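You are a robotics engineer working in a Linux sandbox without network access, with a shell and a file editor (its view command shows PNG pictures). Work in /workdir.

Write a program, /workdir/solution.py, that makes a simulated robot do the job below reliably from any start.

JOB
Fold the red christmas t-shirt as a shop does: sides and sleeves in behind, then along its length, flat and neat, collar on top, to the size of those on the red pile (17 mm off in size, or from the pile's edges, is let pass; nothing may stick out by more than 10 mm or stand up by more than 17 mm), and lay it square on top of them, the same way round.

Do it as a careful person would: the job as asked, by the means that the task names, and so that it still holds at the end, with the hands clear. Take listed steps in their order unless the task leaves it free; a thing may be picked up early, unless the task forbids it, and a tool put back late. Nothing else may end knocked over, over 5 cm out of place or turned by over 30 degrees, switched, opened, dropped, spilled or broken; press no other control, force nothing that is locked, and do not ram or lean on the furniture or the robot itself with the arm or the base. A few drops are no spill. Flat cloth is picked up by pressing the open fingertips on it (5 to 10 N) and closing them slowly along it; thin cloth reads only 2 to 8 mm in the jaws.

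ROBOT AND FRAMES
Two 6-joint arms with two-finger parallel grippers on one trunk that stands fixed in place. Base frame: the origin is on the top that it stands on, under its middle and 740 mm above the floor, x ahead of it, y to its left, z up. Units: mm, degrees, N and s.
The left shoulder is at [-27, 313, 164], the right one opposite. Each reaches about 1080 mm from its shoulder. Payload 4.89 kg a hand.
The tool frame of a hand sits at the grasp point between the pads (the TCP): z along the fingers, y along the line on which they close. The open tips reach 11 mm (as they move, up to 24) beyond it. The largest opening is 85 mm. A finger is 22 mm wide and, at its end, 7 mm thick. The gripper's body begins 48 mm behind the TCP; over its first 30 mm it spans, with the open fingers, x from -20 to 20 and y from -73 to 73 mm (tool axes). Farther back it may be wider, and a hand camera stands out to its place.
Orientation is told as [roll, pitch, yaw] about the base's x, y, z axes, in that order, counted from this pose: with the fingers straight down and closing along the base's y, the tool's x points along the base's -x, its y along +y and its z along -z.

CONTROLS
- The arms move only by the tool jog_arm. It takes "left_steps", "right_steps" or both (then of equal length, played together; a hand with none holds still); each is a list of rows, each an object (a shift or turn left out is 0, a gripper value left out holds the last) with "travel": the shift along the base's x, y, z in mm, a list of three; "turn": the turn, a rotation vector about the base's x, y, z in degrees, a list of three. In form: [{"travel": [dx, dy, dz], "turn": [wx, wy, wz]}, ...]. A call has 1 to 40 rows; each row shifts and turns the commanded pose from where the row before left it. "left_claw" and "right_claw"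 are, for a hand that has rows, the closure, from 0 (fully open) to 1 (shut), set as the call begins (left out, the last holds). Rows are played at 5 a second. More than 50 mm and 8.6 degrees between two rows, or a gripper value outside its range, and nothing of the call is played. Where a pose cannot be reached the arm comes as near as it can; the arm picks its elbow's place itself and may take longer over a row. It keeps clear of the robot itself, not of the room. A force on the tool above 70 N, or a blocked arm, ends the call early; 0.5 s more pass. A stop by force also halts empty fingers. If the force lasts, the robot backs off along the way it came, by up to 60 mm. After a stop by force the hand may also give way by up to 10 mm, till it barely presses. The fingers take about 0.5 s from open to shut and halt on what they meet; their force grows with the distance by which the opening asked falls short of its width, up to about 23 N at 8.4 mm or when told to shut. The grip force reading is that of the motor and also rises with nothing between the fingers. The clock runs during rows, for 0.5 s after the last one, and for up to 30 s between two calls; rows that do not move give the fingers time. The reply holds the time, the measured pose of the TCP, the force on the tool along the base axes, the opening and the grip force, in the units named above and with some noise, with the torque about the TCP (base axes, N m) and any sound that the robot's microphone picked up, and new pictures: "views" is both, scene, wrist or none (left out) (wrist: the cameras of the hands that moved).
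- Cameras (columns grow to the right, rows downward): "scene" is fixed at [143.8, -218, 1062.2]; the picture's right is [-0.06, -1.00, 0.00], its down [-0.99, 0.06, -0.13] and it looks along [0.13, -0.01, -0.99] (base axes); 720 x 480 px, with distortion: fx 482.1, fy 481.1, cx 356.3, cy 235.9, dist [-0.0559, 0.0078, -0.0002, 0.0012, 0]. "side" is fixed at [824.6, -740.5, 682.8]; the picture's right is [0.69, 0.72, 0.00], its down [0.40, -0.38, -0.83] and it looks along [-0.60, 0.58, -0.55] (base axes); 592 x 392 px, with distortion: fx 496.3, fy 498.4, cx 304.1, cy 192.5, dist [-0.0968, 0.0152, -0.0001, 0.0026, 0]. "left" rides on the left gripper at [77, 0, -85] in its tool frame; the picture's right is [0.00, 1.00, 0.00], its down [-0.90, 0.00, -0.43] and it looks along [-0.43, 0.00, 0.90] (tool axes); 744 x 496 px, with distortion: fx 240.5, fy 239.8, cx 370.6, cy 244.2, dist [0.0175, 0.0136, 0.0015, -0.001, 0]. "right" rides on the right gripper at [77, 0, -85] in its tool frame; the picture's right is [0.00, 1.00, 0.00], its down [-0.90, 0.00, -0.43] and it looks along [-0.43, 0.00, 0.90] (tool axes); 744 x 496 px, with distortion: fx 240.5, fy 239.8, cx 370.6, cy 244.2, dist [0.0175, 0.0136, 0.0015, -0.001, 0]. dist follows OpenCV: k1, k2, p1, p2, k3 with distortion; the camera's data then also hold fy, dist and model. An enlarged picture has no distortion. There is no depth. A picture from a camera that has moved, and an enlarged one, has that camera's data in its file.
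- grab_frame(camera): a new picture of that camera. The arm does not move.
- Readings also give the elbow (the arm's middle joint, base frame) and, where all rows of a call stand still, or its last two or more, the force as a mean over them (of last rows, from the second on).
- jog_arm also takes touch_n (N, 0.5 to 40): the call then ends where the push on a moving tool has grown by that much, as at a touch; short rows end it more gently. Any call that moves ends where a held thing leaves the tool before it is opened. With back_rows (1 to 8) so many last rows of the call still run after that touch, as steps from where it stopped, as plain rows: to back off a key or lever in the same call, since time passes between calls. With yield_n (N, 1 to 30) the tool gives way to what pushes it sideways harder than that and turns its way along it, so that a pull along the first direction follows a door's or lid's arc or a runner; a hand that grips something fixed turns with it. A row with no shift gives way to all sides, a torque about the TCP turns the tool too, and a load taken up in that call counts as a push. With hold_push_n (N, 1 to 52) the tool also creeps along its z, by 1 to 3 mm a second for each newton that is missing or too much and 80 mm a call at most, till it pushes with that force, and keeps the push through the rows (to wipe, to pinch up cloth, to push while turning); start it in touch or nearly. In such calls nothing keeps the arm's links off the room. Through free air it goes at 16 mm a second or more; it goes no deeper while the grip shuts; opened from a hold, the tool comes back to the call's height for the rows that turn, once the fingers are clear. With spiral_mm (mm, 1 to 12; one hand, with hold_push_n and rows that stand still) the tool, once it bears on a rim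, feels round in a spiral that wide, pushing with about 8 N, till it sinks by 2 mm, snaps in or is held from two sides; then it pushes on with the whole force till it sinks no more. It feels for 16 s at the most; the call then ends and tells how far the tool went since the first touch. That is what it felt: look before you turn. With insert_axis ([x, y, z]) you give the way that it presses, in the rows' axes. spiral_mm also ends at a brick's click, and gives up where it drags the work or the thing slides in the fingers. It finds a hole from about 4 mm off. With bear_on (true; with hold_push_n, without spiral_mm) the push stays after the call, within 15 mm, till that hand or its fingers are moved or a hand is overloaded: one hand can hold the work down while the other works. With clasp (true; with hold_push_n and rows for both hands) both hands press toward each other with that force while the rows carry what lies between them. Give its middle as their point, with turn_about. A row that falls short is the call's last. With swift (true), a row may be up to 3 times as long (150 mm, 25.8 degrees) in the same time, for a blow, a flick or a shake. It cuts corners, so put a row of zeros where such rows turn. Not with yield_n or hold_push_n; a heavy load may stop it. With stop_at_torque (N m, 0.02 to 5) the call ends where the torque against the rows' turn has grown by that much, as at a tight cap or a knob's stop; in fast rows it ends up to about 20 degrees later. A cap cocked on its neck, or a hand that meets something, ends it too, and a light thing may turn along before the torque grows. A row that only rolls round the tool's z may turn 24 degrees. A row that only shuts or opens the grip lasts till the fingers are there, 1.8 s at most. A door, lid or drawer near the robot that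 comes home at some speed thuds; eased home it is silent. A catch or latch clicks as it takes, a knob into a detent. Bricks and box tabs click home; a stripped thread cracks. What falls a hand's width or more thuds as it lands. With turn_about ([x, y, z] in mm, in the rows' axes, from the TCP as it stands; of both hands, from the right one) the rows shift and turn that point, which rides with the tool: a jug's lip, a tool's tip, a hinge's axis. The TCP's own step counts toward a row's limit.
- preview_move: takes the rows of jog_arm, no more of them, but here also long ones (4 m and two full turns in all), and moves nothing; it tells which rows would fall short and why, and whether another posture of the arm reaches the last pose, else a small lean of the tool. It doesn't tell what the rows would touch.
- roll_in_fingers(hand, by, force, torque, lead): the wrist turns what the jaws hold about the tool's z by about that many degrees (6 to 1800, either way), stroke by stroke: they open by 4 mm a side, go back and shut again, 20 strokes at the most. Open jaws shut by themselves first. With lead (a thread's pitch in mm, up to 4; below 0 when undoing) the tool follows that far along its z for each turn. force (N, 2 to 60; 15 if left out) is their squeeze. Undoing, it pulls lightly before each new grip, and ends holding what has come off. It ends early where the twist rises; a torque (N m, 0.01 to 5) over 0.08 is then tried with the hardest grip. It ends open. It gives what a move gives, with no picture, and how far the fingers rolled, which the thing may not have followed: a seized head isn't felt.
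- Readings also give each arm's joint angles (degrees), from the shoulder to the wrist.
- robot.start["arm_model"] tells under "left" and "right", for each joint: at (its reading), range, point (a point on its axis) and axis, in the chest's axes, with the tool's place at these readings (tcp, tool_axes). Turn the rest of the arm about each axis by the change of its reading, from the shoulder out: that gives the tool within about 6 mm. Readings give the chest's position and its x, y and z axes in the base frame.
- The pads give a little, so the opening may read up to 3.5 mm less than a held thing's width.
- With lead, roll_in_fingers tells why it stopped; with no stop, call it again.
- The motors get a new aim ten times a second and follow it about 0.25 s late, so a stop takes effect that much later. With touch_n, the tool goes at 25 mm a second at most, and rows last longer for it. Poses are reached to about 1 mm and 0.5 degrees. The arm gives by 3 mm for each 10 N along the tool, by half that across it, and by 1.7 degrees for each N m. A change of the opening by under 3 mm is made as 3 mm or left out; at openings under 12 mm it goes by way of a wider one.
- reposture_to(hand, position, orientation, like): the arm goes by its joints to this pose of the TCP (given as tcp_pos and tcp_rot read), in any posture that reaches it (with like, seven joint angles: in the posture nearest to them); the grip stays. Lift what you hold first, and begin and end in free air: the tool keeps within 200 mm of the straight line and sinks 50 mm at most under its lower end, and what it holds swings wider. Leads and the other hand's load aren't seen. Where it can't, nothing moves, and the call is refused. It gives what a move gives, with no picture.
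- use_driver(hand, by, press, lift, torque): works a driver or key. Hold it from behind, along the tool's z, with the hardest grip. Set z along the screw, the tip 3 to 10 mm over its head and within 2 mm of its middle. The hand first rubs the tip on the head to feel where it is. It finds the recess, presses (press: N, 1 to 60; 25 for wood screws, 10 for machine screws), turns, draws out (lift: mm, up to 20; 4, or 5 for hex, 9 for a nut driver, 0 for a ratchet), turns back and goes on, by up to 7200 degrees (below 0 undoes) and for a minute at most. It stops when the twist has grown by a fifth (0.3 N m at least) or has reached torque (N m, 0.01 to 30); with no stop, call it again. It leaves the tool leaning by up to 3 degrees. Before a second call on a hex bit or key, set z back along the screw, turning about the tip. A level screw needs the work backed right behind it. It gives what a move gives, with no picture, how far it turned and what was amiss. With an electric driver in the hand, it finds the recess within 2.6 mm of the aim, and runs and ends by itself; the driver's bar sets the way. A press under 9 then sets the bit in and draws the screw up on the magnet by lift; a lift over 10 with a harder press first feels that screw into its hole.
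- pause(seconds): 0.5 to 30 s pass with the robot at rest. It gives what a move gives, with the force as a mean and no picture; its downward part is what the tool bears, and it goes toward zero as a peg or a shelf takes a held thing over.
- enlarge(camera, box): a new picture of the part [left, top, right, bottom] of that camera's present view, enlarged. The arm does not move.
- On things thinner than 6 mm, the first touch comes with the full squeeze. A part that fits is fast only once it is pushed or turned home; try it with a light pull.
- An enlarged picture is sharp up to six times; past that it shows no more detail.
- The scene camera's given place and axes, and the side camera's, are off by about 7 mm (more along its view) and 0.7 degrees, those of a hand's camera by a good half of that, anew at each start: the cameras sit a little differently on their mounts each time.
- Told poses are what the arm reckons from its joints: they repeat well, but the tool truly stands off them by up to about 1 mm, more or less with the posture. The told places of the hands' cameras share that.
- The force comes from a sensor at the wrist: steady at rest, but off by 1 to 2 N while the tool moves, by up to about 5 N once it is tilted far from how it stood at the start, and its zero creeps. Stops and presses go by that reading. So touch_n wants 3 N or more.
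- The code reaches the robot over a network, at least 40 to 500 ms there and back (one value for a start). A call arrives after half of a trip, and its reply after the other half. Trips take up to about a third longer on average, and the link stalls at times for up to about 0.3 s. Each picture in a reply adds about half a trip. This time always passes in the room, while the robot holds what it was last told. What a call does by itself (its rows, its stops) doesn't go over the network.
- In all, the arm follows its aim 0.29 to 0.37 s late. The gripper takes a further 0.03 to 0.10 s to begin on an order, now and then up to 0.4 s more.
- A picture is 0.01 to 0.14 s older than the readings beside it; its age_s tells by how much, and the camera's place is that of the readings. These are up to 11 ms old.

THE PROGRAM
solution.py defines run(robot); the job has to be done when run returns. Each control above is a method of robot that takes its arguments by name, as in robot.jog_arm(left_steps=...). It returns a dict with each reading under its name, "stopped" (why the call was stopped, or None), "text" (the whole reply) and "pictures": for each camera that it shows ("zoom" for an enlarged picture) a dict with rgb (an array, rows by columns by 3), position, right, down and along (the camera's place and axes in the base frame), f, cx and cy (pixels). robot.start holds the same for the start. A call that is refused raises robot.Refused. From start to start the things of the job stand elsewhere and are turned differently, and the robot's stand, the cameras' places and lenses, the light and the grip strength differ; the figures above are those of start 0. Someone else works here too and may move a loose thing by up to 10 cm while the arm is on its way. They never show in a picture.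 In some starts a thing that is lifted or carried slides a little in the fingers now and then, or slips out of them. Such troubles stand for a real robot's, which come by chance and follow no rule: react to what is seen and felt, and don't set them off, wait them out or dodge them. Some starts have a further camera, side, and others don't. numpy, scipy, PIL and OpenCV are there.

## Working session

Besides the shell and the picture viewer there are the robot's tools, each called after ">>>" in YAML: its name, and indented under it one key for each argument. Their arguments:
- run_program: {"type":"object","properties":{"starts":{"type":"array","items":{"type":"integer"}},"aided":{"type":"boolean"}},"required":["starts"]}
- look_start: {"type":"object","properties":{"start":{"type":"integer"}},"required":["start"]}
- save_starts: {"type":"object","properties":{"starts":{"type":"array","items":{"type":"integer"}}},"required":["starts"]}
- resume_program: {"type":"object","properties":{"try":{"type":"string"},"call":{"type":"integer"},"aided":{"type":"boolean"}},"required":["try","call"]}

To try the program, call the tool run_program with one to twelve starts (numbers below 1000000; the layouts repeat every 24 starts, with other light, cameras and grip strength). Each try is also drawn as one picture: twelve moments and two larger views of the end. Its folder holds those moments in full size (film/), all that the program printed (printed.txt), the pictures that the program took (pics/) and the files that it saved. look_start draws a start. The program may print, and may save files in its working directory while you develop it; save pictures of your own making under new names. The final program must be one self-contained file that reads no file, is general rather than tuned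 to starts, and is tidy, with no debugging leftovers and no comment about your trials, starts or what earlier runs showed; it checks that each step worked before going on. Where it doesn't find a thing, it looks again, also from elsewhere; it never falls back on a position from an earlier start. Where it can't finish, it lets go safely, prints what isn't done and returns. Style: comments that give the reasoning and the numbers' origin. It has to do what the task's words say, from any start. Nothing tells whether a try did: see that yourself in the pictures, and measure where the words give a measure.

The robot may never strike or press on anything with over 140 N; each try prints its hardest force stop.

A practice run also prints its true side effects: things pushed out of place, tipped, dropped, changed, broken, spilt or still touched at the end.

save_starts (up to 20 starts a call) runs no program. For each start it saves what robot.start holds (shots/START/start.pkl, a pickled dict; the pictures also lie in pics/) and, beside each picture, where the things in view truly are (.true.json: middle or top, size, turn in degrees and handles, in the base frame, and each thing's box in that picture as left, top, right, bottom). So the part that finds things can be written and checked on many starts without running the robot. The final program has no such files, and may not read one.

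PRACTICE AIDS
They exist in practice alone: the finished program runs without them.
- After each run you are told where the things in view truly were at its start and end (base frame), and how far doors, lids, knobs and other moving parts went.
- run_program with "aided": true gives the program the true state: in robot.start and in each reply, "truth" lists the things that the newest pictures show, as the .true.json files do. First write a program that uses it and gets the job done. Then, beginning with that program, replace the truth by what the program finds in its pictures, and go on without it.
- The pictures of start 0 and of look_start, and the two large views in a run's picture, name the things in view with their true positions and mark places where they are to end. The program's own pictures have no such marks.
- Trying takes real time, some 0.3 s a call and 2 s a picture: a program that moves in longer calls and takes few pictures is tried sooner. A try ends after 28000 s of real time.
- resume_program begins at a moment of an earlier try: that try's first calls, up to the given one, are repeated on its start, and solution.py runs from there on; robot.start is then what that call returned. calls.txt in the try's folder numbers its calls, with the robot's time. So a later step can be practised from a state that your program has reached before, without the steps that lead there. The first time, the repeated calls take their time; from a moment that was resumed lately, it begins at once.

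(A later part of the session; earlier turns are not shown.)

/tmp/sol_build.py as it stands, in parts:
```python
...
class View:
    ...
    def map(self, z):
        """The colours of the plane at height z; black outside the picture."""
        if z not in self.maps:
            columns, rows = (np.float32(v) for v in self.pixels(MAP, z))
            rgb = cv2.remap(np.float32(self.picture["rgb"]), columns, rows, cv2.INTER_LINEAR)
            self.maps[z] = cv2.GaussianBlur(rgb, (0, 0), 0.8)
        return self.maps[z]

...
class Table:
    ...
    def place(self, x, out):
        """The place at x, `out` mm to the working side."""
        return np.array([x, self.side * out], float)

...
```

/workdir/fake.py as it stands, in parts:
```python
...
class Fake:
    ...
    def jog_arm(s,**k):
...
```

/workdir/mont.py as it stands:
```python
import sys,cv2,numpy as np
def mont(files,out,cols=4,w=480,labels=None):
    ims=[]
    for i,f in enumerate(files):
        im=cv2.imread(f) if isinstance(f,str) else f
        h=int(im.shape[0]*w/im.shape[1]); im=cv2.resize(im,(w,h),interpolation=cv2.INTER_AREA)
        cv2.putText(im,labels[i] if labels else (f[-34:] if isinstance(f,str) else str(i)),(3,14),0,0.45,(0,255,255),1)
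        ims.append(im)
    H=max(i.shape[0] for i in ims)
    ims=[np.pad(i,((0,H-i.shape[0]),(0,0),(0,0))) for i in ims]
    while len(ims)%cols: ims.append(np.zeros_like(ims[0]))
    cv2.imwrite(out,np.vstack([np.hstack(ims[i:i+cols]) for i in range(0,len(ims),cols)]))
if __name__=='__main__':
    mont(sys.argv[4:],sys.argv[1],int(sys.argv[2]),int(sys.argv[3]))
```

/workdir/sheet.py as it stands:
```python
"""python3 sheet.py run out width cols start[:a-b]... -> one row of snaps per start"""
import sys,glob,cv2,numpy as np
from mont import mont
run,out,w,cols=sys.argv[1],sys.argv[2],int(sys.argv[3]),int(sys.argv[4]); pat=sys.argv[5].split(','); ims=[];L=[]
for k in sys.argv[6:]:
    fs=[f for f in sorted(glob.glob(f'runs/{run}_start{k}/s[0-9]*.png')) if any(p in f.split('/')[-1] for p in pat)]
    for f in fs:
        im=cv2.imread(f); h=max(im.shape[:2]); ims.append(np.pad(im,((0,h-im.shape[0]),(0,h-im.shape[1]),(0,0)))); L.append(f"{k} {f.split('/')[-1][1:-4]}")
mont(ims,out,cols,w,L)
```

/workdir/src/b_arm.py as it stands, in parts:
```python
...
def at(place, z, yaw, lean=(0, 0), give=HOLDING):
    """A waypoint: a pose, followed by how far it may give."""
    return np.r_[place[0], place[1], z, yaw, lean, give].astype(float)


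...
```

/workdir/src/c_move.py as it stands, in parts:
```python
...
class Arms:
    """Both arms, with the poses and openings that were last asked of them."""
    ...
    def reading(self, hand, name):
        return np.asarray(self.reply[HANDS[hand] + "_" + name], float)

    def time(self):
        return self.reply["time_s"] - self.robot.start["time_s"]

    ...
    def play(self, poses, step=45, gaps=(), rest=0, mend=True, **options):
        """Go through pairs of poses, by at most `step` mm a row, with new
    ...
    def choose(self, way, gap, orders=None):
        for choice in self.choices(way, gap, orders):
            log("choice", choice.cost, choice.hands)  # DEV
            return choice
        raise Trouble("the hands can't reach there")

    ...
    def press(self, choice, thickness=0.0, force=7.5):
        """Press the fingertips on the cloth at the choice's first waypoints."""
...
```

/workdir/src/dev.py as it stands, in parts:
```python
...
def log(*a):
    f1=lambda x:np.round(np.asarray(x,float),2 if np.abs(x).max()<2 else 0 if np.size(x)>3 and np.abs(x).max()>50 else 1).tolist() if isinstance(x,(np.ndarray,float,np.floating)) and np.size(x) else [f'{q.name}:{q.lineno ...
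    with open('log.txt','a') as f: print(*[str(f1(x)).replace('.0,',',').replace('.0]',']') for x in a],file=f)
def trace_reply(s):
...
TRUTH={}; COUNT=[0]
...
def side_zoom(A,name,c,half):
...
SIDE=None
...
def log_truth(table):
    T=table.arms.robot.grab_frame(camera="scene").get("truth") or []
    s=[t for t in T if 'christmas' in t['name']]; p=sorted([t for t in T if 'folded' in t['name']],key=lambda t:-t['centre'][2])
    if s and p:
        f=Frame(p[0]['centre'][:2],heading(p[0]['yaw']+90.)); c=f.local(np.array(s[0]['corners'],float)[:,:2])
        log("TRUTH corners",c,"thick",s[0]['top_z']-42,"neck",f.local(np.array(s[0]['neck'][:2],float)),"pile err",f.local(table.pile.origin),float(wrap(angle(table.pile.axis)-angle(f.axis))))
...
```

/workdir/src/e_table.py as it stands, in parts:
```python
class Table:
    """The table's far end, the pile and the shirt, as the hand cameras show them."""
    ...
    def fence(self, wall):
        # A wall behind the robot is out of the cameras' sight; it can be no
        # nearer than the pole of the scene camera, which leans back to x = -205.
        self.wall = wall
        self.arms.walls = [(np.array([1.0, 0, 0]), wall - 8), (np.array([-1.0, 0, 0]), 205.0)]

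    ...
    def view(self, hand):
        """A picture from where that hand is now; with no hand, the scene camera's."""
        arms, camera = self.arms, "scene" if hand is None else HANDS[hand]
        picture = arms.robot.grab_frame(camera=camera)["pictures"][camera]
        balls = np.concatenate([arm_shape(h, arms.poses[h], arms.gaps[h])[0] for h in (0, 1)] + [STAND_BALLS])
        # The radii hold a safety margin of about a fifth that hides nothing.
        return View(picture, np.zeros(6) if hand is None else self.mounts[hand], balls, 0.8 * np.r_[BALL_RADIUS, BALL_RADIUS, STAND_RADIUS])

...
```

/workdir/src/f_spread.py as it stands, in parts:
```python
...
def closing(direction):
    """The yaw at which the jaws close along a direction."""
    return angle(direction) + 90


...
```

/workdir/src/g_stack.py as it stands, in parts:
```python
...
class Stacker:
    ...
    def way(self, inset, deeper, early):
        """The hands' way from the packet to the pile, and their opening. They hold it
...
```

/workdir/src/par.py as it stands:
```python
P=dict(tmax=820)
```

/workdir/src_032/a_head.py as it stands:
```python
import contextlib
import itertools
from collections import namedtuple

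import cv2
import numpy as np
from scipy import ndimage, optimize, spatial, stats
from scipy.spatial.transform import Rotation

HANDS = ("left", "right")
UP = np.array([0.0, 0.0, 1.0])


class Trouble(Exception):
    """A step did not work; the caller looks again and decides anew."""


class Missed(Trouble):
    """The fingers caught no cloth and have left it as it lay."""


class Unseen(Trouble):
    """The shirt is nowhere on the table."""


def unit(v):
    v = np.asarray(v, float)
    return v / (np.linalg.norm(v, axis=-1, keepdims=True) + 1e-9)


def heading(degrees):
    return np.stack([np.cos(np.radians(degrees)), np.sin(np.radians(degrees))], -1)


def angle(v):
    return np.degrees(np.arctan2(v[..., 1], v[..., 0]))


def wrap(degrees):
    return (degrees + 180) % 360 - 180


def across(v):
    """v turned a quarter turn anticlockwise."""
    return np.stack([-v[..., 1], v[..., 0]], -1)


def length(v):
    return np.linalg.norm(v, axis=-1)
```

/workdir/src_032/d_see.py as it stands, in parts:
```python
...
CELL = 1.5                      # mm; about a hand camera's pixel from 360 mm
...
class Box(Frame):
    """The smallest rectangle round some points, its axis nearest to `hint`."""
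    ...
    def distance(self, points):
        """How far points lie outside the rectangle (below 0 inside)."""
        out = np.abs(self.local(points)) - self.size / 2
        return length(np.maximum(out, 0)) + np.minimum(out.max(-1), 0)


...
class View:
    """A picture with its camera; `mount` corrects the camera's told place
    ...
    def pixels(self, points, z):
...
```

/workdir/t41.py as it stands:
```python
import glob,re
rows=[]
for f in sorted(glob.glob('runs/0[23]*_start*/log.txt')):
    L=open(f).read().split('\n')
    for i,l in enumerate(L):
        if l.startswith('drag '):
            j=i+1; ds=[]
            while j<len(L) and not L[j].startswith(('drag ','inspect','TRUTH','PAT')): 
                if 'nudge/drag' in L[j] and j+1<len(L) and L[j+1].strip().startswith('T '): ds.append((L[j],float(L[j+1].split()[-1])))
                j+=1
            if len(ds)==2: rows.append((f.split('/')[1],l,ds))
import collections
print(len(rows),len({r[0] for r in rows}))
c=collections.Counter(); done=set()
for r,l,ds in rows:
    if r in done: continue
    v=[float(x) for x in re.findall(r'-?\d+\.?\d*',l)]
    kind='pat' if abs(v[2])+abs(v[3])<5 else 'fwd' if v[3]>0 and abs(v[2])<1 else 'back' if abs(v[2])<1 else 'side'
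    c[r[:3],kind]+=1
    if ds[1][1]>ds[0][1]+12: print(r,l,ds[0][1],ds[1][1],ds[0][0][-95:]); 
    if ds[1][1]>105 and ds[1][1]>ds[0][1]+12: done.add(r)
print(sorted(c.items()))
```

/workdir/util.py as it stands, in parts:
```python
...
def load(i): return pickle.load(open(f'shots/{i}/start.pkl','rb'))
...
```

View /workdir/v/m.png

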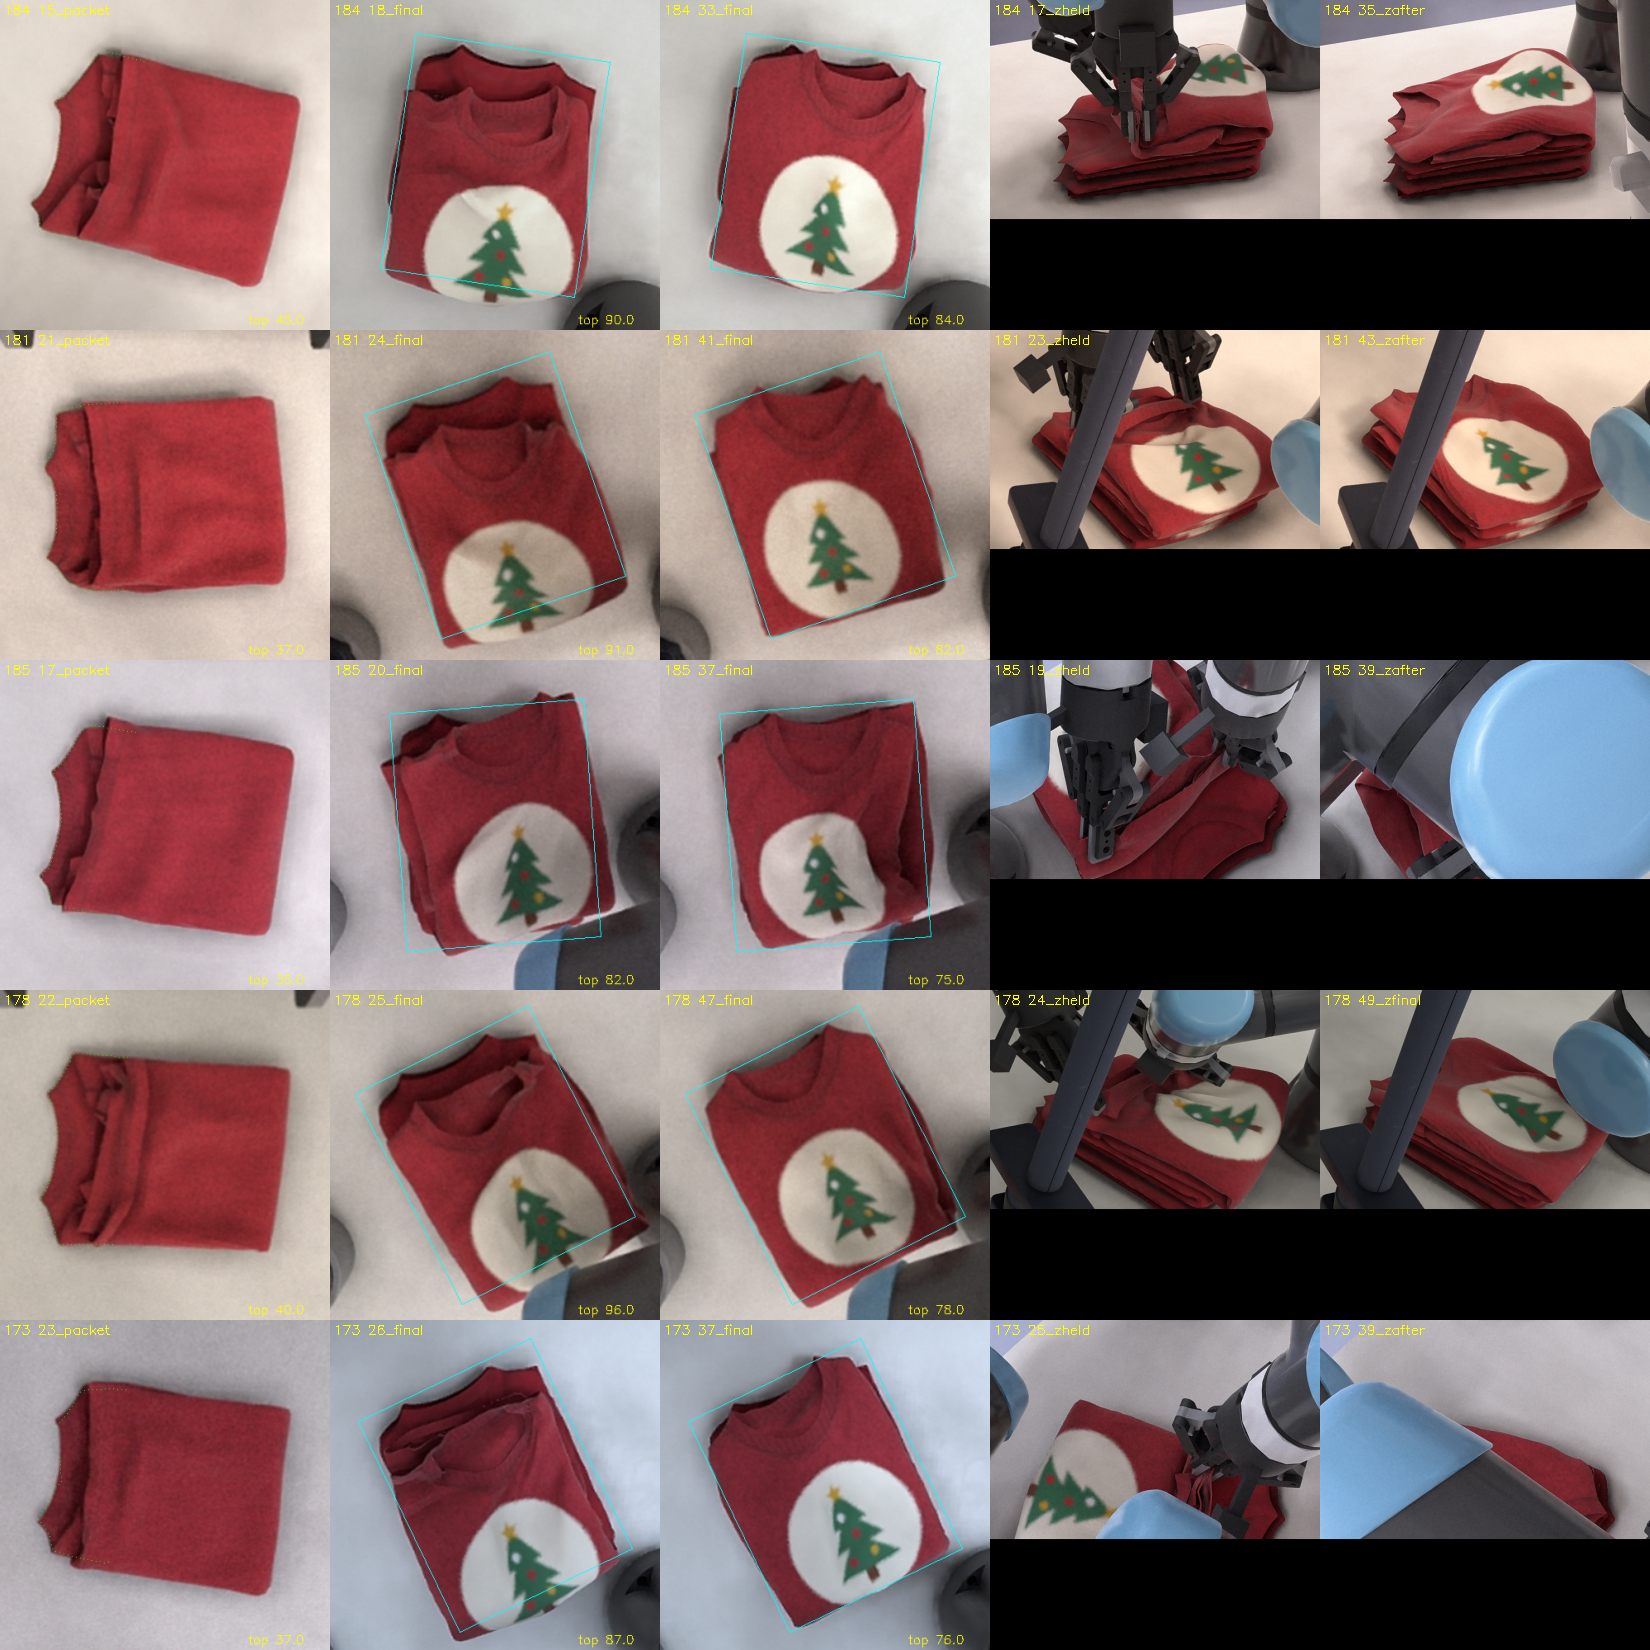

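```bash
cd /workdir; grep -n -E "38[0-9]\.[0-9] s|39[0-2]\.[0-9] s" runs/034_start188/calls.txt | cut -c1-260 | head -30; head -c 600 runs/034_start188/calls.txt; cat >> t41.py <<'EOF'
c=collections.Counter()
for r,l,ds in rows:
    parts=ds[1][0].split('|')[1:]
    p=min(parts,key=lambda s:float(re.findall(r'-?\d+',s)[2]))
    c[p.split('F')[1].split(']')[0].split(',')[2]]+=1
print(c)
EOF
python3 t41.py | tail -1; grep -h "left the tool" runs/0[23]*/log.txt | cut -c1-200 | sort | uniq -c | sort -rn | head -5
```

```text
244:244 380.0 s jog_arm
245:245 381.3 s jog_arm
246:246 382.3 s jog_arm
247:247 383.4 s jog_arm
248:248 384.5 s jog_arm
249:249 385.5 s jog_arm
250:250 386.6 s jog_arm
251:251 386.8 s preview_move
252:252 388.0 s jog_arm
253:253 388.2 s preview_move
254:254 389.4 s jog_arm
255:255 389.6 s preview_move
256:256 392.1 s jog_arm
257:257 392.2 s grab_frame
258:258 392.6 s grab_frame
259:259 392.9 s preview_move
1 0.2 s preview_move
2 0.4 s preview_move
3 0.8 s preview_move
4 8.1 s jog_arm
5 8.2 s grab_frame
6 8.7 s preview_move
7 12.9 s jog_arm
8 13.1 s grab_frame
9 13.9 s preview_move
10 18.4 s jog_arm
11 18.6 s grab_frame
12 18.9 s preview_move
13 22.9 s jog_arm
14 23.1 s grab_frame
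15 23.6 s preview_move
16 26.1 s jog_arm
17 26.2 s grab_frame
18 26.6 s preview_move
19 30.9 s jog_arm
20 31.1 s grab_frame
21 31.7 s preview_move
22 35.9 s jog_arm
23 36.1 s grab_frame
24 36.6 s preview_move
25 41.7 s jog_arm
26 41.8 s grab_frame
27 42.5 s preview_move
28 47.2 s jog_arm
29 47.3 s grab_frame
30 47.8 s pCounter({'0': 204, '-1': 118, '1': 24, '-2': 10, '2': 3})
      3     ! ['stopped in row 2 (left hand): the held thing left the tool; the commanded pose is now the measured one']
      2 TROUBLE a move ended early: stopped in row 3 (left hand): the held thing left the tool; the commanded pose is now the measured one ['lay_by_hem:1299', 'follow:478', 'move:369', 'play:357']
      2     ! ['stopped in row 1 (left hand): the held thing left the tool; the commanded pose is now the measured one']
      1 TROUBLE a move ended early: stopped in row 9 (right hand): the held thing left the tool; the commanded pose is now the measured one ['lay_by_tail:1181', 'follow:478', 'move:369', 'play:357']
      1 TROUBLE a move ended early: stopped in row 6 (right hand): the held thing left the tool; the commanded pose is now the measured one ['job:1906', '__init__:1856', 'look:971', 'play:372']
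```

```bash
cd /workdir; cp -r src src_034; cat > x_head.py <<'EOF'

def restore(robot,d='/workdir/runs/034_start188/'):
    global SIDE
    s=pickle.load(open(d+'table.pkl','rb')); arms=Arms(robot); table=Table.__new__(Table); table.__dict__.update(s); table.arms=arms
    table.pile=Box(*s['pile']); table.fence(table.wall); arms.pile=table.pile; arms.gaps=[30.0,85.0]; SIDE=s.get('sidecam'); robot.start.setdefault('pictures',{})
    return arms,table
def F(arms,name):
    log('F',name,*[arms.reading(h,k).tolist() for h in (0,1) for k in ('wrist_force',)],arms.reading(1,'wrist_torque').tolist(),float(arms.reading(1,'finger_gap')),TRUTH.get('top_z'))
def pic(table,name,h=1):
    COUNT[0]+=1; v=table.view(h); cv2.imwrite(f's{COUNT[0]:02d}_{name}.png',v.picture['rgb'][:,:,::-1]); pickle.dump((v.picture,table.arms.poses.copy(),table.arms.gaps),open(f'w{COUNT[0]:02d}_{name}.pkl','wb'))
def run(robot):
    try: exp(*restore(robot))
    except Done: pass
    except Exception as e: log('EXC',traceback.format_exc()[-900:]); print('EXC',str(e)[:150])
EOF
cat > x1.py <<'EOF'
def exp(arms,table):
    pile=table.pile
    arms.play([arms.poses],rest=4); F(arms,'pressed')
    for dz in (15,15,20):
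        t=arms.poses.copy(); t[1,2]+=dz; arms.play([t],rest=5); F(arms,'up')
    for k in range(3):
        arms.play([arms.poses],rest=5); F(arms,'still')
    pic(table,'up50'); side_zoom(arms,'up50',(*pile.origin,70),150)
    # other hand pins the print
    arms.holding=[1]
    ch=arms.choose([[at(pile(0,-45),table.top,closing(pile.right),give=(0,0,0,40,25,5))]],85,[(0,)])
    log('way',ch.way[0,:,:6])
    arms.press(ch,20,10); F(arms,'pinned'); side_zoom(arms,'pinned',(*pile.origin,70),150)
    for k in range(7):
        t=arms.poses.copy(); t[1,2]+=15; arms.play([t],rest=3); F(arms,'pull')
    pic(table,'pulled'); side_zoom(arms,'pulled',(*pile.origin,70),150); log_truth(table)
EOF
cat > xb.sh <<'EOF'
cd /workdir/src; for f in a_head.py b_arm.py c_move.py d_see.py dev.py par.py e_table.py f_spread.py g_fold.py g_stack.py h_job.py ../x_head.py ../$1; do cat $f; echo; echo; done > ../solution.py; python3 -m py_compile ../solution.py
EOF
sh xb.sh x1.py
```

```text
(no output)
```

>>> resume_program:
  try: "034_start188"
  call: 252
  aided: true

```text
start 188: the program ran to its end; ended at 429 s after 27 calls; force stops 0; side effects: xmas tee is still touched; picture: runs/035_start188/film.png
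truly, at the start (base frame, mm): red christmas t-shirt middle [243.0, 8.0, 26.0], its own corners (two of the hem, then the upper outer ends) [[260.0, 0.0, 1.0], [228.0, 59.0, 1.0], [208.0, 96.0, 5.0], [306.0, -68.0, 1.0]], the middle of its top edge [247.0, 123.0, 1.0], 24% lying open
truly, at the end (base frame, mm): red christmas t-shirt middle [268.0, -220.0, 81.0], its own corners (two of the hem, then the upper outer ends) [[335.0, -158.0, 47.0], [349.0, -242.0, 50.0], [328.0, -280.0, 50.0], [283.0, -132.0, 56.0]], the middle of its top edge [379.0, -208.0, 138.0], 23% lying open; folded red t-shirt middle [264.0, -224.0, 31.0], turned -70.0 degrees; folded red t-shirt middle [272.0, -215.0, 10.0], turned -72.0 degrees
EXC a place is out of reach
```

```bash
cd /workdir; grep -v "^    T" runs/035_start188/log.txt | cut -c1-200; ls runs/035_start188; python3 sheet.py 035 v/m.png 500 3 up50,pinned,pulled 188
```

```text
   <module>/exp 389.7 | [340,568,260,0,0,0] F[0,0,0] 30.0/0 | [314,-194,38,21,0,-1] F[-3,-1,4] 85.1/0
F pressed [-0.5, 0.4, 0.4] [-2.9, -1, 3.5] [0.51, 0.21, 0.18] 85.1 81.0
   <module>/exp 391.8 | [340,568,260,0,0,0] F[0,0,0] 30.0/0 | [314,-194,53,21,0,-1] F[0,0,-1] 84.7/0
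F up [-0.1, 0.1, 0.5] [-0.4, -0.4, -0.7] [0.46, 0.26, 0.11] 84.7 81.0
   <module>/exp 393.8 | [340,568,260,0,0,0] F[0,0,1] 30.0/0 | [314,-194,68,21,0,-1] F[-1,-1,-1] 84.7/0
F up [-0.3, 0.4, 0.6] [-0.6, -0.8, -0.7] [0.51, 0.21, 0.11] 84.7 92.0
   <module>/exp 395.9 | [340,568,260,0,0,0] F[0,0,1] 30.0/0 | [314,-194,88,21,0,-1] F[0,-1,-1] 84.7/0
F up [0, 0.1, 0.6] [-0.2, -0.7, -0.7] [0.49, 0.24, 0.08] 84.7 111.0
   <module>/exp 397.7 | [340,568,260,0,0,0] F[0,0,0] 30.0/0 | [314,-194,88,21,0,-1] F[0,0,0] 84.7/0
F still [-0.5, 0.3, 0.4] [-0.5, -0.3, -0.5] [0.43, 0.19, 0.08] 84.7 111.0
   <module>/exp 399.6 | [340,568,260,0,0,0] F[0,0,0] 30.0/0 | [314,-194,88,21,0,-1] F[-1,0,-1] 84.7/0
F still [0, 0.3, 0.3] [-0.6, -0.2, -0.6] [0.41, 0.19, 0.08] 84.7 111.0
   <module>/exp 401.5 | [340,568,260,0,0,0] F[0,0,0] 30.0/0 | [314,-194,88,21,0,-1] F[-1,0,0] 84.7/0
F still [-0.1, 0.2, 0.2] [-0.6, -0.3, -0.3] [0.44, 0.19, 0.07] 84.7 111.0
choice 2.0 [0]
way [[223, -239, 38, -138, -13, -3], [314, -194, 88, 21, 12, -5]]
   exp/press 409.6 | [223,-239,61,-139,-18,-1] F[0,-1,0] 85.1/0 | [314,-194,88,22,8,-2] F[0,0,0] 84.7/0
   exp/press 410.7 | [223,-239,58,-139,-18,-1] F[0,0,0] 85.1/0 | [314,-194,88,22,8,-2] F[0,0,-1] 84.7/0
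   exp/press 411.8 | [223,-239,55,-139,-18,-1] F[0,0,1] 85.1/0 | [314,-194,88,22,8,-2] F[-1,0,-1] 84.7/0
   exp/press 412.8 | [223,-239,52,-139,-18,-1] F[0,0,2] 85.1/0 | [314,-194,88,22,8,-2] F[-1,0,0] 84.7/0
   exp/press 413.9 | [223,-239,49,-139,-18,-1] F[1,0,2] 85.1/0 | [314,-194,88,22,8,-2] F[-1,-1,-1] 84.7/0
   exp/press 415.0 | [223,-239,46,-139,-18,-1] F[1,0,2] 85.1/0 | [314,-194,88,22,8,-2] F[-1,0,0] 84.7/0
   exp/press 416.0 | [223,-239,43,-139,-18,-1] F[1,1,5] 85.5/1 | [314,-194,88,22,8,-2] F[-1,-1,-1] 84.7/0
   exp/press 417.1 | [223,-239,41,-139,-18,-1] F[1,2,5] 86.6/1 | [314,-194,88,22,8,-2] F[-1,-1,-1] 84.7/0
   exp/press 418.1 | [223,-239,40,-139,-18,-1] F[0,1,7] 87.0/1 | [314,-194,88,22,8,-2] F[-1,-1,-1] 84.7/0
F pinned [0.1, 1.2, 7.2] [-1.3, -0.6, -1] [0.29, -0.61, -0.19] 84.7 114.0
   <module>/exp 420.1 | [223,-239,40,-139,-18,-1] F[2,1,7] 86.6/1 | [314,-194,103,22,8,-2] F[-2,-1,-3] 84.4/0
F pull [1.5, 1.2, 7] [-2.5, -0.9, -2.6] [0.25, -0.61, -0.19] 84.4 128.0
   <module>/exp 421.7 | [223,-239,40,-139,-18,-1] F[2,0,5] 86.6/0 | [314,-194,118,22,8,-2] F[-4,-2,-4] 84.0/0
F pull [2.4, 0.5, 5.3] [-3.5, -1.7, -3.6] [0.39, -0.64, -0.21] 84.0 142.0
   <module>/exp 423.4 | [223,-239,40,-139,-18,-1] F[4,2,7] 85.8/0 | [314,-194,133,22,8,-2] F[-6,-3,-7] 83.2/0
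F pull [4.5, 2.2, 7.3] [-5.5, -3, -7.3] [0.28, -0.78, -0.06] 83.2 155.0
   <module>/exp 425.1 | [223,-239,40,-139,-18,-1] F[6,5,10] 85.8/0 | [314,-194,148,22,8,-2] F[-7,-4,-11] 82.1/0
F pull [6.3, 4.8, 10.4] [-6.8, -3.8, -11.2] [0.3, -0.75, -0.06] 82.1 168.0
   <module>/exp 426.7 | [223,-239,40,-139,-18,-1] F[8,5,16] 85.5/0 | [314,-194,163,22,8,-2] F[-10,-6,-17] 81.0/0
F pull [8.5, 4.7, 16] [-9.9, -5.8, -16.7] [0.4, -0.66, -0.07] 81.0 181.0
   <module>/exp 427.8 | [223,-239,40,-139,-18,-1] F[10,5,18] 85.5/0 | [314,-194,178,22,8,-2] F[-11,-6,-19] 80.7/0
    ! ['right hand out of reach, approached as far as the arm can: row 1 (row 1: the arm would meet the other arm; short by 9.0 mm and 0.0 degrees)']
short [[4.5, 0, 8.9, 0.3, -1.3, 0.5], [-3.3, -1.8, -18.1, -0.1, -1.2, 0.4]]
   <module>/exp 428.8 | [223,-239,40,-139,-18,-1] F[12,7,20] 82.9/0 | [314,-194,178,22,8,-2] F[-13,-7,-20] 79.5/0
    ! ['left hand out of reach, approached as far as the arm can: row 1 (row 1: the arm would meet the other arm; short by 6.0 mm and 1.0 degrees)']
short [[3.1, -0.1, 6.3, -0.1, -0.8, 0.4], [-0.5, -0.6, -1.7, 0, 0, 0.9]]
EXC Traceback (most recent call last):
  File "solution.py", line 2102, in run
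    try: exp(*restore(robot))
         ~~~^^^^^^^^^^^^^^^^^
  File "solution.py", line 2121, in exp
    t=arms.poses.copy(); t[1,2]+=15; arms.play([t],rest=3); F(arms,'pull')
                                     ~~~~~~~~~^^^^^^^^^^^^
  File "solution.py", line 393, in play
    self.play(poses[-1:], mend=False)
    ~~~~~~~~~^^^^^^^^^^^^^^^^^^^^^^^^
  File "solution.py", line 391, in play
    raise Trouble("a place is out of reach")
<run_path>.Trouble: a place is out of reach

calls.txt
film
film.png
log.txt
pics
printed.txt
s01_up50.png
s02_zup50.png
s03_zpinned.png
solution.py
w01_up50.pkl
```

View /workdir/v/m.png

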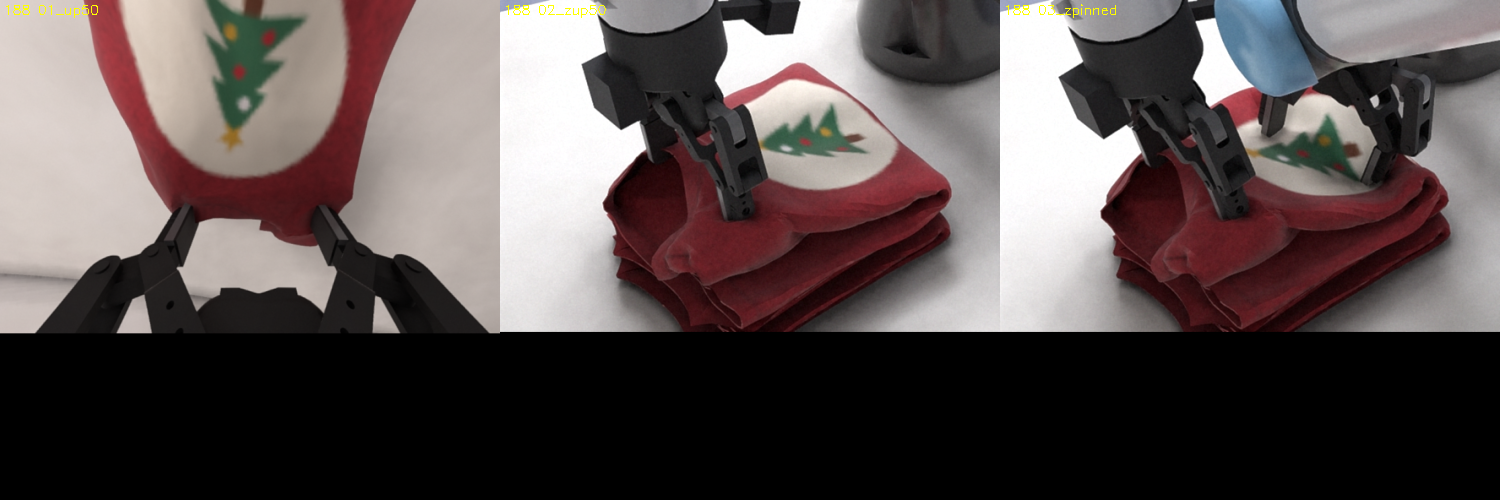

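```bash
cd /workdir; cat > x1.py <<'EOF'
def exp(arms,table):
    pile=table.pile; low=arms.poses.copy(); up=low.copy(); up[1,2]+=50
    def free(name):
        arms.play([up],rest=2); F(arms,name)
        if TRUTH['top_z']<100: pic(table,'free'); side_zoom(arms,'free',(*pile.origin,70),150); raise Done
    def raw(rows,**o):
        arms.reply=arms.robot.jog_arm(right_steps=[{'travel':list(map(float,r))} for r in rows],**o); trace_reply(arms)
    back=low.copy(); back[1,:2]-=30*pile.axis
    arms.play([back],step=16); free('reverse')
    arms.play([up],gaps={1:0},rest=4); F(arms,'shut'); pic(table,'shut'); arms.play([up],gaps={1:85},rest=4); free('shut-open')
    arms.play([low]); arms.play([low],gaps={1:0},rest=4); arms.play([low],gaps={1:85},rest=4); free('low shut-open')
    d=low.copy(); d[1,2]-=4; arms.play([d],rest=3); F(arms,'hard'); free('hard press')
    raw([(0,0,-40),(0,0,0),(0,0,100),(0,0,0),(0,0,-100),(0,0,0),(0,0,100),(0,0,0),(0,0,-60)],swift=True); free('shake')
    s=d.copy(); s[1,:2]+=25*pile.right; s2=d.copy(); s2[1,:2]-=25*pile.right; arms.play([d]); arms.play([s,s2,d],step=16); free('rub')
    s=d.copy(); s[1,3]+=40; s2=d.copy(); s2[1,3]-=40; arms.play([d]); arms.play([s,s2,d]); free('twist')
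    pic(table,'end'); side_zoom(arms,'end',(*pile.origin,70),150)
EOF
sh xb.sh x1.py
```

```text
(no output)
```

>>> resume_program:
  try: "034_start188"
  call: 252
  aided: true

```text
start 188: the program ran to its end; ended at 431 s after 23 calls; force stops 0; side effects: xmas tee is still touched; picture: runs/036_start188/film.png
truly, at the start (base frame, mm): red christmas t-shirt middle [243.0, 8.0, 26.0], its own corners (two of the hem, then the upper outer ends) [[260.0, 0.0, 1.0], [228.0, 59.0, 1.0], [208.0, 96.0, 5.0], [306.0, -68.0, 1.0]], the middle of its top edge [247.0, 123.0, 1.0], 24% lying open
truly, at the end (base frame, mm): red christmas t-shirt middle [250.0, -211.0, 61.0], its own corners (two of the hem, then the upper outer ends) [[326.0, -165.0, 46.0], [295.0, -248.0, 46.0], [277.0, -263.0, 70.0], [297.0, -169.0, 50.0]], the middle of its top edge [362.0, -191.0, 46.0], 24% lying open; folded red t-shirt middle [264.0, -225.0, 31.0], turned -70.0 degrees; folded red t-shirt middle [272.0, -215.0, 10.0], turned -72.0 degrees
```

```bash
cd /workdir; grep -E "^(F|EXC|    !)" runs/036_start188/log.txt | cut -c1-200; python3 sheet.py 036 v/m.png 500 3 shut,free,end 188
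```

```text
F reverse [-0.4, 0.2, 0.4] [-0.2, -0.7, -0.2] [0.45, 0.27, 0.11] 84.7 111.0
F shut [-0.5, 0.1, 0.5] [-0.5, -0.6, -0.2] [0.42, 0.17, 0.09] 8.9 104.0
F shut-open [-0.2, 0.1, 0.4] [-0.2, 0, -0.1] [0.37, 0.22, 0.12] 84.7 112.0
    ! ["right hand out of reach, approached as far as the arm can: row 1 (row 1: the arm can't take that pose from this posture; short by 0.0 mm and 3.0 degrees)"]
F low shut-open [-0.2, 0.3, 0.6] [0.1, 0, -0.6] [0.53, 0.26, 0.13] 85.1 101.0
F hard [-0.3, 0.2, 0.9] [1.3, -1, 32.2] [0.66, 0.39, 0.07] 86.6 81.0
F hard press [-0.4, 0.4, 0.9] [-0.4, 0, -0.4] [0.51, 0.23, 0.07] 85.1 101.0
F shake [-0.3, 0.2, 0.5] [-0.5, 0, 0.1] [0.45, 0.19, 0.1] 85.1 100.0
F rub [-0.3, 0, 0.2] [-0.2, 0.1, -0.3] [0.3, 0.12, -0.02] 85.1 115.0
F twist [-0.1, 0.2, -0.1] [-0.3, 0.1, -0.9] [0.26, -0.08, -0.15] 85.1 115.0
```

View /workdir/v/m.png

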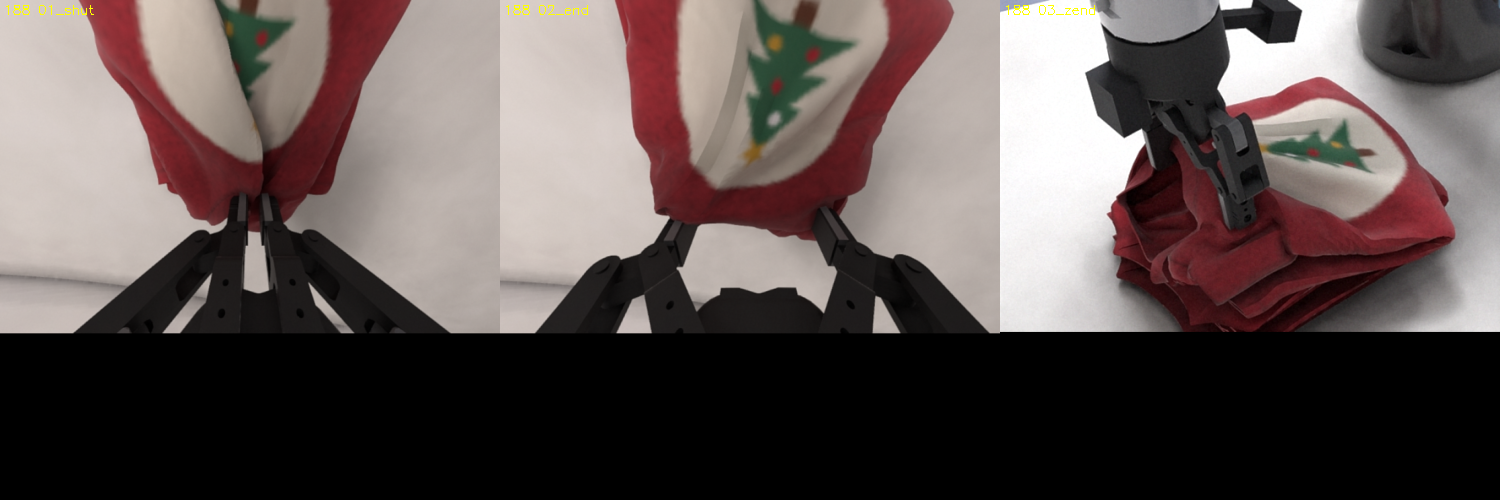

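```bash
cd /workdir; cat >> t41.py <<'EOF'
out=[]
for r,l,ds in rows:
    v=[float(x) for x in re.findall(r'-?\d+\.?\d*',l)]
    if v[3]>5 and abs(v[2])<1 and ds[0][1]<105:
        p=min(ds[0][0].split('|')[1:],key=lambda s:float(re.findall(r'-?\d+',s)[2])); n=[int(x) for x in re.findall(r'-?\d+',p)]
        out.append((n[2],n[8],round((n[6]**2+n[7]**2)**.5),round((n[4]**2+n[5]**2)**.5),ds[1][1]>ds[0][1]+12))
print(sorted(collections.Counter(o[0] for o in out).items())); print(sorted(collections.Counter(o[1] for o in out).items())); print(sorted(collections.Counter(o[2] for o in out).items())); print([o for o in out if o[4]]); print(sorted(o[:3] for o in out if o[0]<=37))
EOF
python3 t41.py | tail -5; ls runs/034_start171/pics | head -30 | tr '\n' ' '; cat runs/034_start171/pics/$(ls runs/034_start171/pics | grep json | sed -n 4p) | tr -d ' \n' | cut -c1-600; echo; sed -n 1,12p t38.py
```

```text
[(34, 1), (35, 10), (36, 22), (37, 14), (38, 15), (39, 17), (40, 9), (41, 3), (42, 9), (45, 1)]
[(0, 10), (1, 31), (2, 35), (3, 12), (4, 9), (5, 3), (6, 1)]
[(0, 10), (1, 40), (2, 37), (3, 9), (4, 5)]
[(36, 2, 2, 6, True), (37, 4, 4, 0, True)]
[(34, 6, 4), (35, 1, 1), (35, 2, 2), (35, 2, 2), (35, 2, 2), (35, 2, 2), (35, 3, 2), (35, 3, 3), (35, 4, 2), (35, 5, 3), (35, 5, 4), (36, 0, 1), (36, 1, 0), (36, 1, 1), (36, 2, 1), (36, 2, 1), (36, 2, 1), (36, 2, 1), (36, 2, 2), (36, 2, 2), (36, 2, 2), (36, 2, 3), (36, 3, 1), (36, 3, 2), (36, 3, 2), (36, 3, 2), (36, 4, 2), (36, 4, 2), (36, 4, 2), (36, 4, 3), (36, 4, 3), (36, 4, 4), (36, 5, 2), (37, 1, 1), (37, 1, 2), (37, 1, 2), (37, 2, 1), (37, 2, 1), (37, 2, 1), (37, 2, 1), (37, 2, 1), (37, 2, 2), (37, 2, 2), (37, 2, 2), (37, 2, 3), (37, 4, 2), (37, 4, 4)]
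000_left.json 000_left.png 000_right.json 000_right.png 000_scene.json 000_scene.png 000_side.json 000_side.png 006_left.json 006_left.png 010_right.json 010_right.png 015_left.json 015_left.png 019_left.json 019_left.png 022_left.json 022_left.png 026_left.json 026_left.png 030_right.json 030_right.png 034_right.json 034_right.png 037_right.json 037_right.png 041_right.json 041_right.png 045_left.json 045_left.png {"position":[965.2,-721.9,1078.9],"right":[0.5951,0.8036,0.0],"down":[0.58,-0.4295,-0.6922],"along":[-0.5563,0.412,-0.7217],"f":496.3,"cx":304.1,"cy":192.5,"fy":498.4,"dist":[-0.0968,0.0152,-0.0001,0.0026,0],"model":"radial","age_s":0.046}

import sys,glob,re,ast,numpy as np
rows=[]
for run in sys.argv[1:]:
  for d in sorted(glob.glob(f'runs/{run}_start*')):
    k=int(d.split('start')[-1]); L=open(d+'/log.txt').read().split('\n'); st={}; armed=False
    for i,l in enumerate(L):
        if l.startswith('   holds'): st['holds']=[np.array(ast.literal_eval(x)) for x in re.findall(r'\[.*?\]',l)]; st['gap']=l.split()[-1]
        if l.startswith('first'): st['first']=l[6:]
        if l.startswith('behind'): st['beh']=l[7:]; armed=True
        if l.startswith('   torque'): st['tq']=re.findall(r'\((.*?)\)',l)
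        if 'pick_up/sweep' in l: st['F']=re.findall(r'F\[.*?,.*?,(.*?)\]',l)
        if l.startswith('TRUTH') and armed:
```

```bash
cd /workdir; cat > t42.py <<'EOF'
import sys,glob,json,pickle,time
src=''.join(open('src/'+f).read()+'\n' for f in ('a_head.py','b_arm.py','c_move.py','d_see.py'))
exec(src)
from mont import mont
def relief(views, frame, levels):
    grid = frame(*np.meshgrid(np.arange(-110, 110, CELL), np.arange(-130, 130, CELL)))
    def blur(a, mm): return cv2.GaussianBlur(a, (0, 0), mm / CELL)
    greys=[cv2.GaussianBlur(np.log(np.float32(v.picture["rgb"]).sum(-1)+20),(0,0),0.7) for v in views]
    scores=[]
    for z in levels:
        D=[]
        for v,g in zip(views,greys):
            m=cv2.remap(g,*(np.float32(c) for c in v.pixels(grid,z)),cv2.INTER_LINEAR,borderMode=cv2.BORDER_REPLICATE)
            m=m-blur(m,HP); D.append(m/np.sqrt(blur(m*m,3)+EPS**2))
        scores.append(blur(np.mean([a*b for a,b in itertools.combinations(D,2)],0),WIN)/blur(np.mean([a*a for a in D],0),WIN))
    scores=np.array(scores)
    return levels[scores.argmax(0)],scores.max(0),grid
HP,WIN,EPS=3,6,0.01
def load(d,f,mounts):
    p=json.load(open(f[:-4]+'.json')); p={k:np.array(v) if isinstance(v,list) else v for k,v in p.items()}; p['rgb']=cv2.imread(f)[:,:,::-1].copy()
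    return View(p,mounts[int('right' in f)])
if __name__=='__main__':
  ims=[];L=[]
  for k in sys.argv[1:]:
    d=f'runs/034_start{k}/'; s=pickle.load(open(d+'table.pkl','rb')); pile=Box(*s['pile'])
    fs=[f for f in sorted(glob.glob(d+'pics/0[1-4]*.png')) if 'left' in f or 'right' in f]
    h='left' if pile.origin[1]<0 else 'right'
    V=[load(d,f,s['mounts']) for f in fs if h in f][:4]
    V=[v for v in V if v.place[2]<470][:3]
    t=time.time(); z,c,grid=relief(V,pile,np.arange(0,100,1.5)); t=time.time()-t
    inside=pile.distance(grid)<-10
    good=inside&(c>0.5)
    print(k,[v.place.round().tolist() for v in V],'top',round(s['top'],1),'good',good.sum()/inside.sum(),np.percentile(z[good],[1,10,50,90,99,100]),round(t,1))
    ims+=[cv2.remap(V[0].picture['rgb'],*(np.float32(q) for q in V[0].pixels(grid,42)),1)[:,:,::-1],cv2.applyColorMap(np.uint8(z*2.5),cv2.COLORMAP_JET)*(c>0.5)[...,None].astype(np.uint8),np.dstack([np.uint8(np.clip(c,0,1)*255)]*3)]; L+=[k]*3
  mont(ims,'v/m.png',9,170,L)
EOF
python3 t42.py 184 171 169 173 181 185 190 178 189
```

```text
184 [[224.0, -125.0, 444.0], [210.0, -90.0, 346.0], [212.0, -290.0, 344.0]] top 30.7 good 0.6321673525377229 [19.5 24.  30.  36.  42.  45. ] 0.3
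171 [[225.0, 81.0, 439.0], [213.0, 50.0, 339.0], [215.0, 249.0, 339.0]] top 35.8 good 0.45050977060322855 [17.37 36.   37.5  43.5  51.   72.  ] 0.3
169 [[257.0, 60.0, 444.0], [246.0, 24.0, 345.0], [245.0, 226.0, 344.0]] top 38.4 good 0.9045444817007919 [27.  36.  40.5 45.  52.5 64.5] 0.3
173 [[224.0, -103.0, 447.0], [208.0, -64.0, 347.0], [208.0, -265.0, 347.0]] top 34.8 good 0.41580903373356204 [12.  33.  36.  42.  43.5 72. ] 0.3
181 [[224.0, -63.0, 444.0], [208.0, -16.0, 344.0], [206.0, -217.0, 344.0]] top 30.5 good 0.6440713101160862 [ 9.  27.  30.  36.  40.5 46.5] 0.3
185 [[223.0, -72.0, 444.0], [207.0, -30.0, 343.0], [208.0, -228.0, 344.0]] top 35.8 good 0.8273021684032666 [19.5 28.5 34.5 40.5 43.5 52.5] 0.3
190 [[222.0, -69.0, 448.0], [208.0, -22.0, 349.0], [208.0, -222.0, 349.0]] top 41.5 good 0.7377499295972966 [19.5 36.  40.5 46.5 49.5 85.5] 0.3
178 [[222.0, -84.0, 449.0], [209.0, -46.0, 349.0], [211.0, -246.0, 350.0]] top 32.4 good 0.5670259812050856 [ 7.5 24.  31.5 36.  45.  79.5] 0.3
189 [[334.0, 86.0, 443.0], [317.0, 40.0, 343.0], [318.0, 240.0, 343.0]] top 38.3 good 0.9534231200897868 [28.5 33.  37.5 43.5 45.  60. ] 0.3
```

View /workdir/v/m.png

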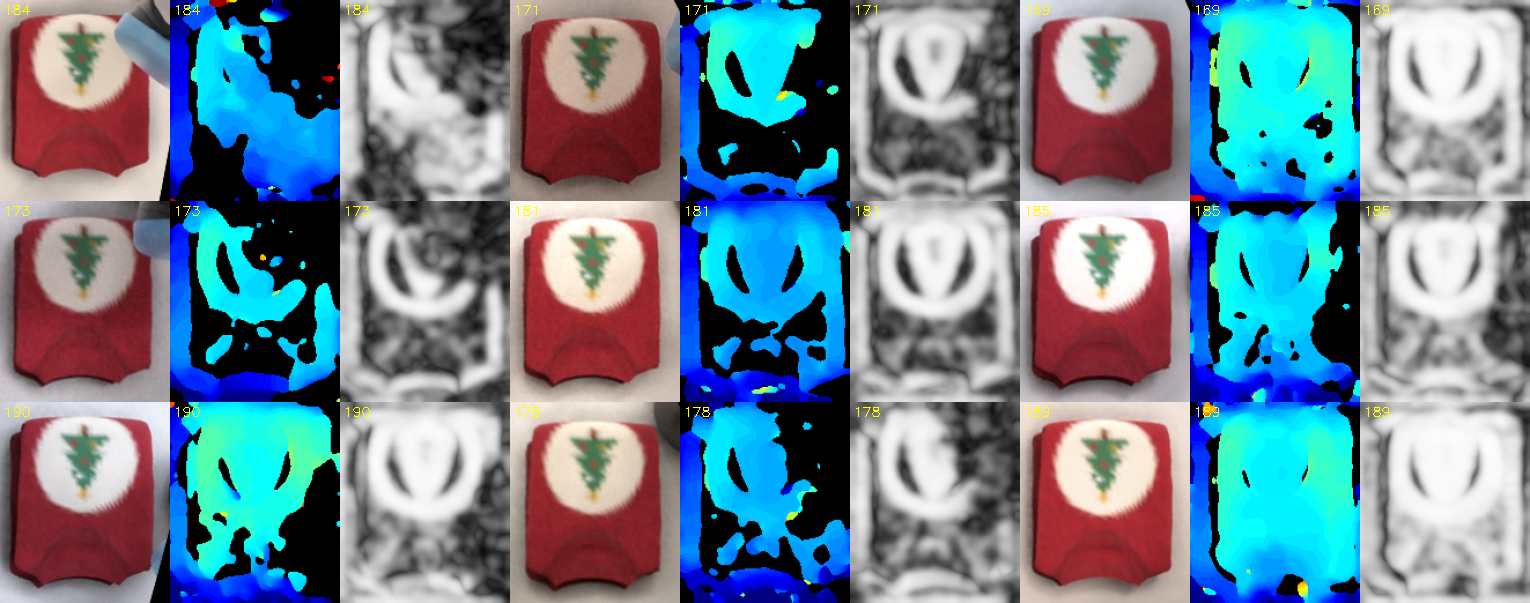

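```bash
cd /workdir; cat > t43.py <<'EOF'
import glob,re,ast,numpy as np
R=[]
for f in sorted(glob.glob('runs/0[23]*_start*/log.txt')):
    L=open(f).read().split('\n'); k=int(f.split('start')[1].split('/')[0]); run=int(f[5:8])
    c=[l for l in L if l.startswith('pile ')]
    if not c: continue
    m=re.match(r'pile (\[.*?\]) (\S+) (\[.*?\]) (\S+)',c[0]); top=float(m[4]); size=ast.literal_eval(m[3])
    T=[l for l in L if l.startswith('TRUTH')]; I=[l for l in L if l.startswith('inspect')]; S=[l for l in L if l.startswith('strip')]
    th=float(re.search(r'thick (\S+)',T[0])[1]) if T else np.nan
    res=[i for i,l in enumerate(L) if l.startswith('RESULT')]
    fin=float(re.search(r'thick (\S+)',[l for l in L[:res[0]] if l.startswith('TRUTH')][-1])[1]) if res and T else np.nan
    n=[float(x) for x in re.findall(r'-?\d+\.?\d*',I[0])] if I else [np.nan]*6
    s=ast.literal_eval(re.search(r'\[.*?\]',S[0])[0]) if S else [np.nan]*2
    R.append((run,k,k%24 not in (0,1,2,3,4,6,7,12,19,21),top,th,fin if fin<100 else np.nan,n[1],n[5],s[0],s[1],size[0],size[1]))
R=np.array(R,float); print(len(R),'top',R[:,3].mean(),R[:,3].std(),[ (R[R[:,2]==b,3].mean().round(1),R[R[:,2]==b,3].std().round(1)) for b in (0,1)])
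for name,j in zip('first final back tree stripw stripl pilew pilel'.split(),range(4,12)):
    for b in (0,1):
        s=R[(R[:,0]>=(31 if j<8 else 0))&(R[:,2]==b)&np.isfinite(R[:,j])]
        print(name,b,len(s),'r',np.corrcoef(s[:,3],s[:,j])[0,1].round(2),'slope',np.polyfit(s[:,3],s[:,j],1)[0].round(2),'mean',s[:,j].mean().round(1),'sd',s[:,j].std().round(1))
s=R[(R[:,0]>=31)&np.isfinite(R[:,4])]; print(s[np.lexsort((s[:,3],s[:,2]))][:,:8].round().tolist().__repr__().replace('.0',''))
EOF
python3 t43.py
```

```text
Traceback (most recent call last):
  File "/workdir/t43.py", line 9, in <module>
    th=float(re.search(r'thick (\S+)',T[0])[1]) if T else np.nan
             ~~~~~~~~~~~~~~~~~~~~~~~~~~~~~~^^^
TypeError: 'NoneType' object is not subscriptable
```

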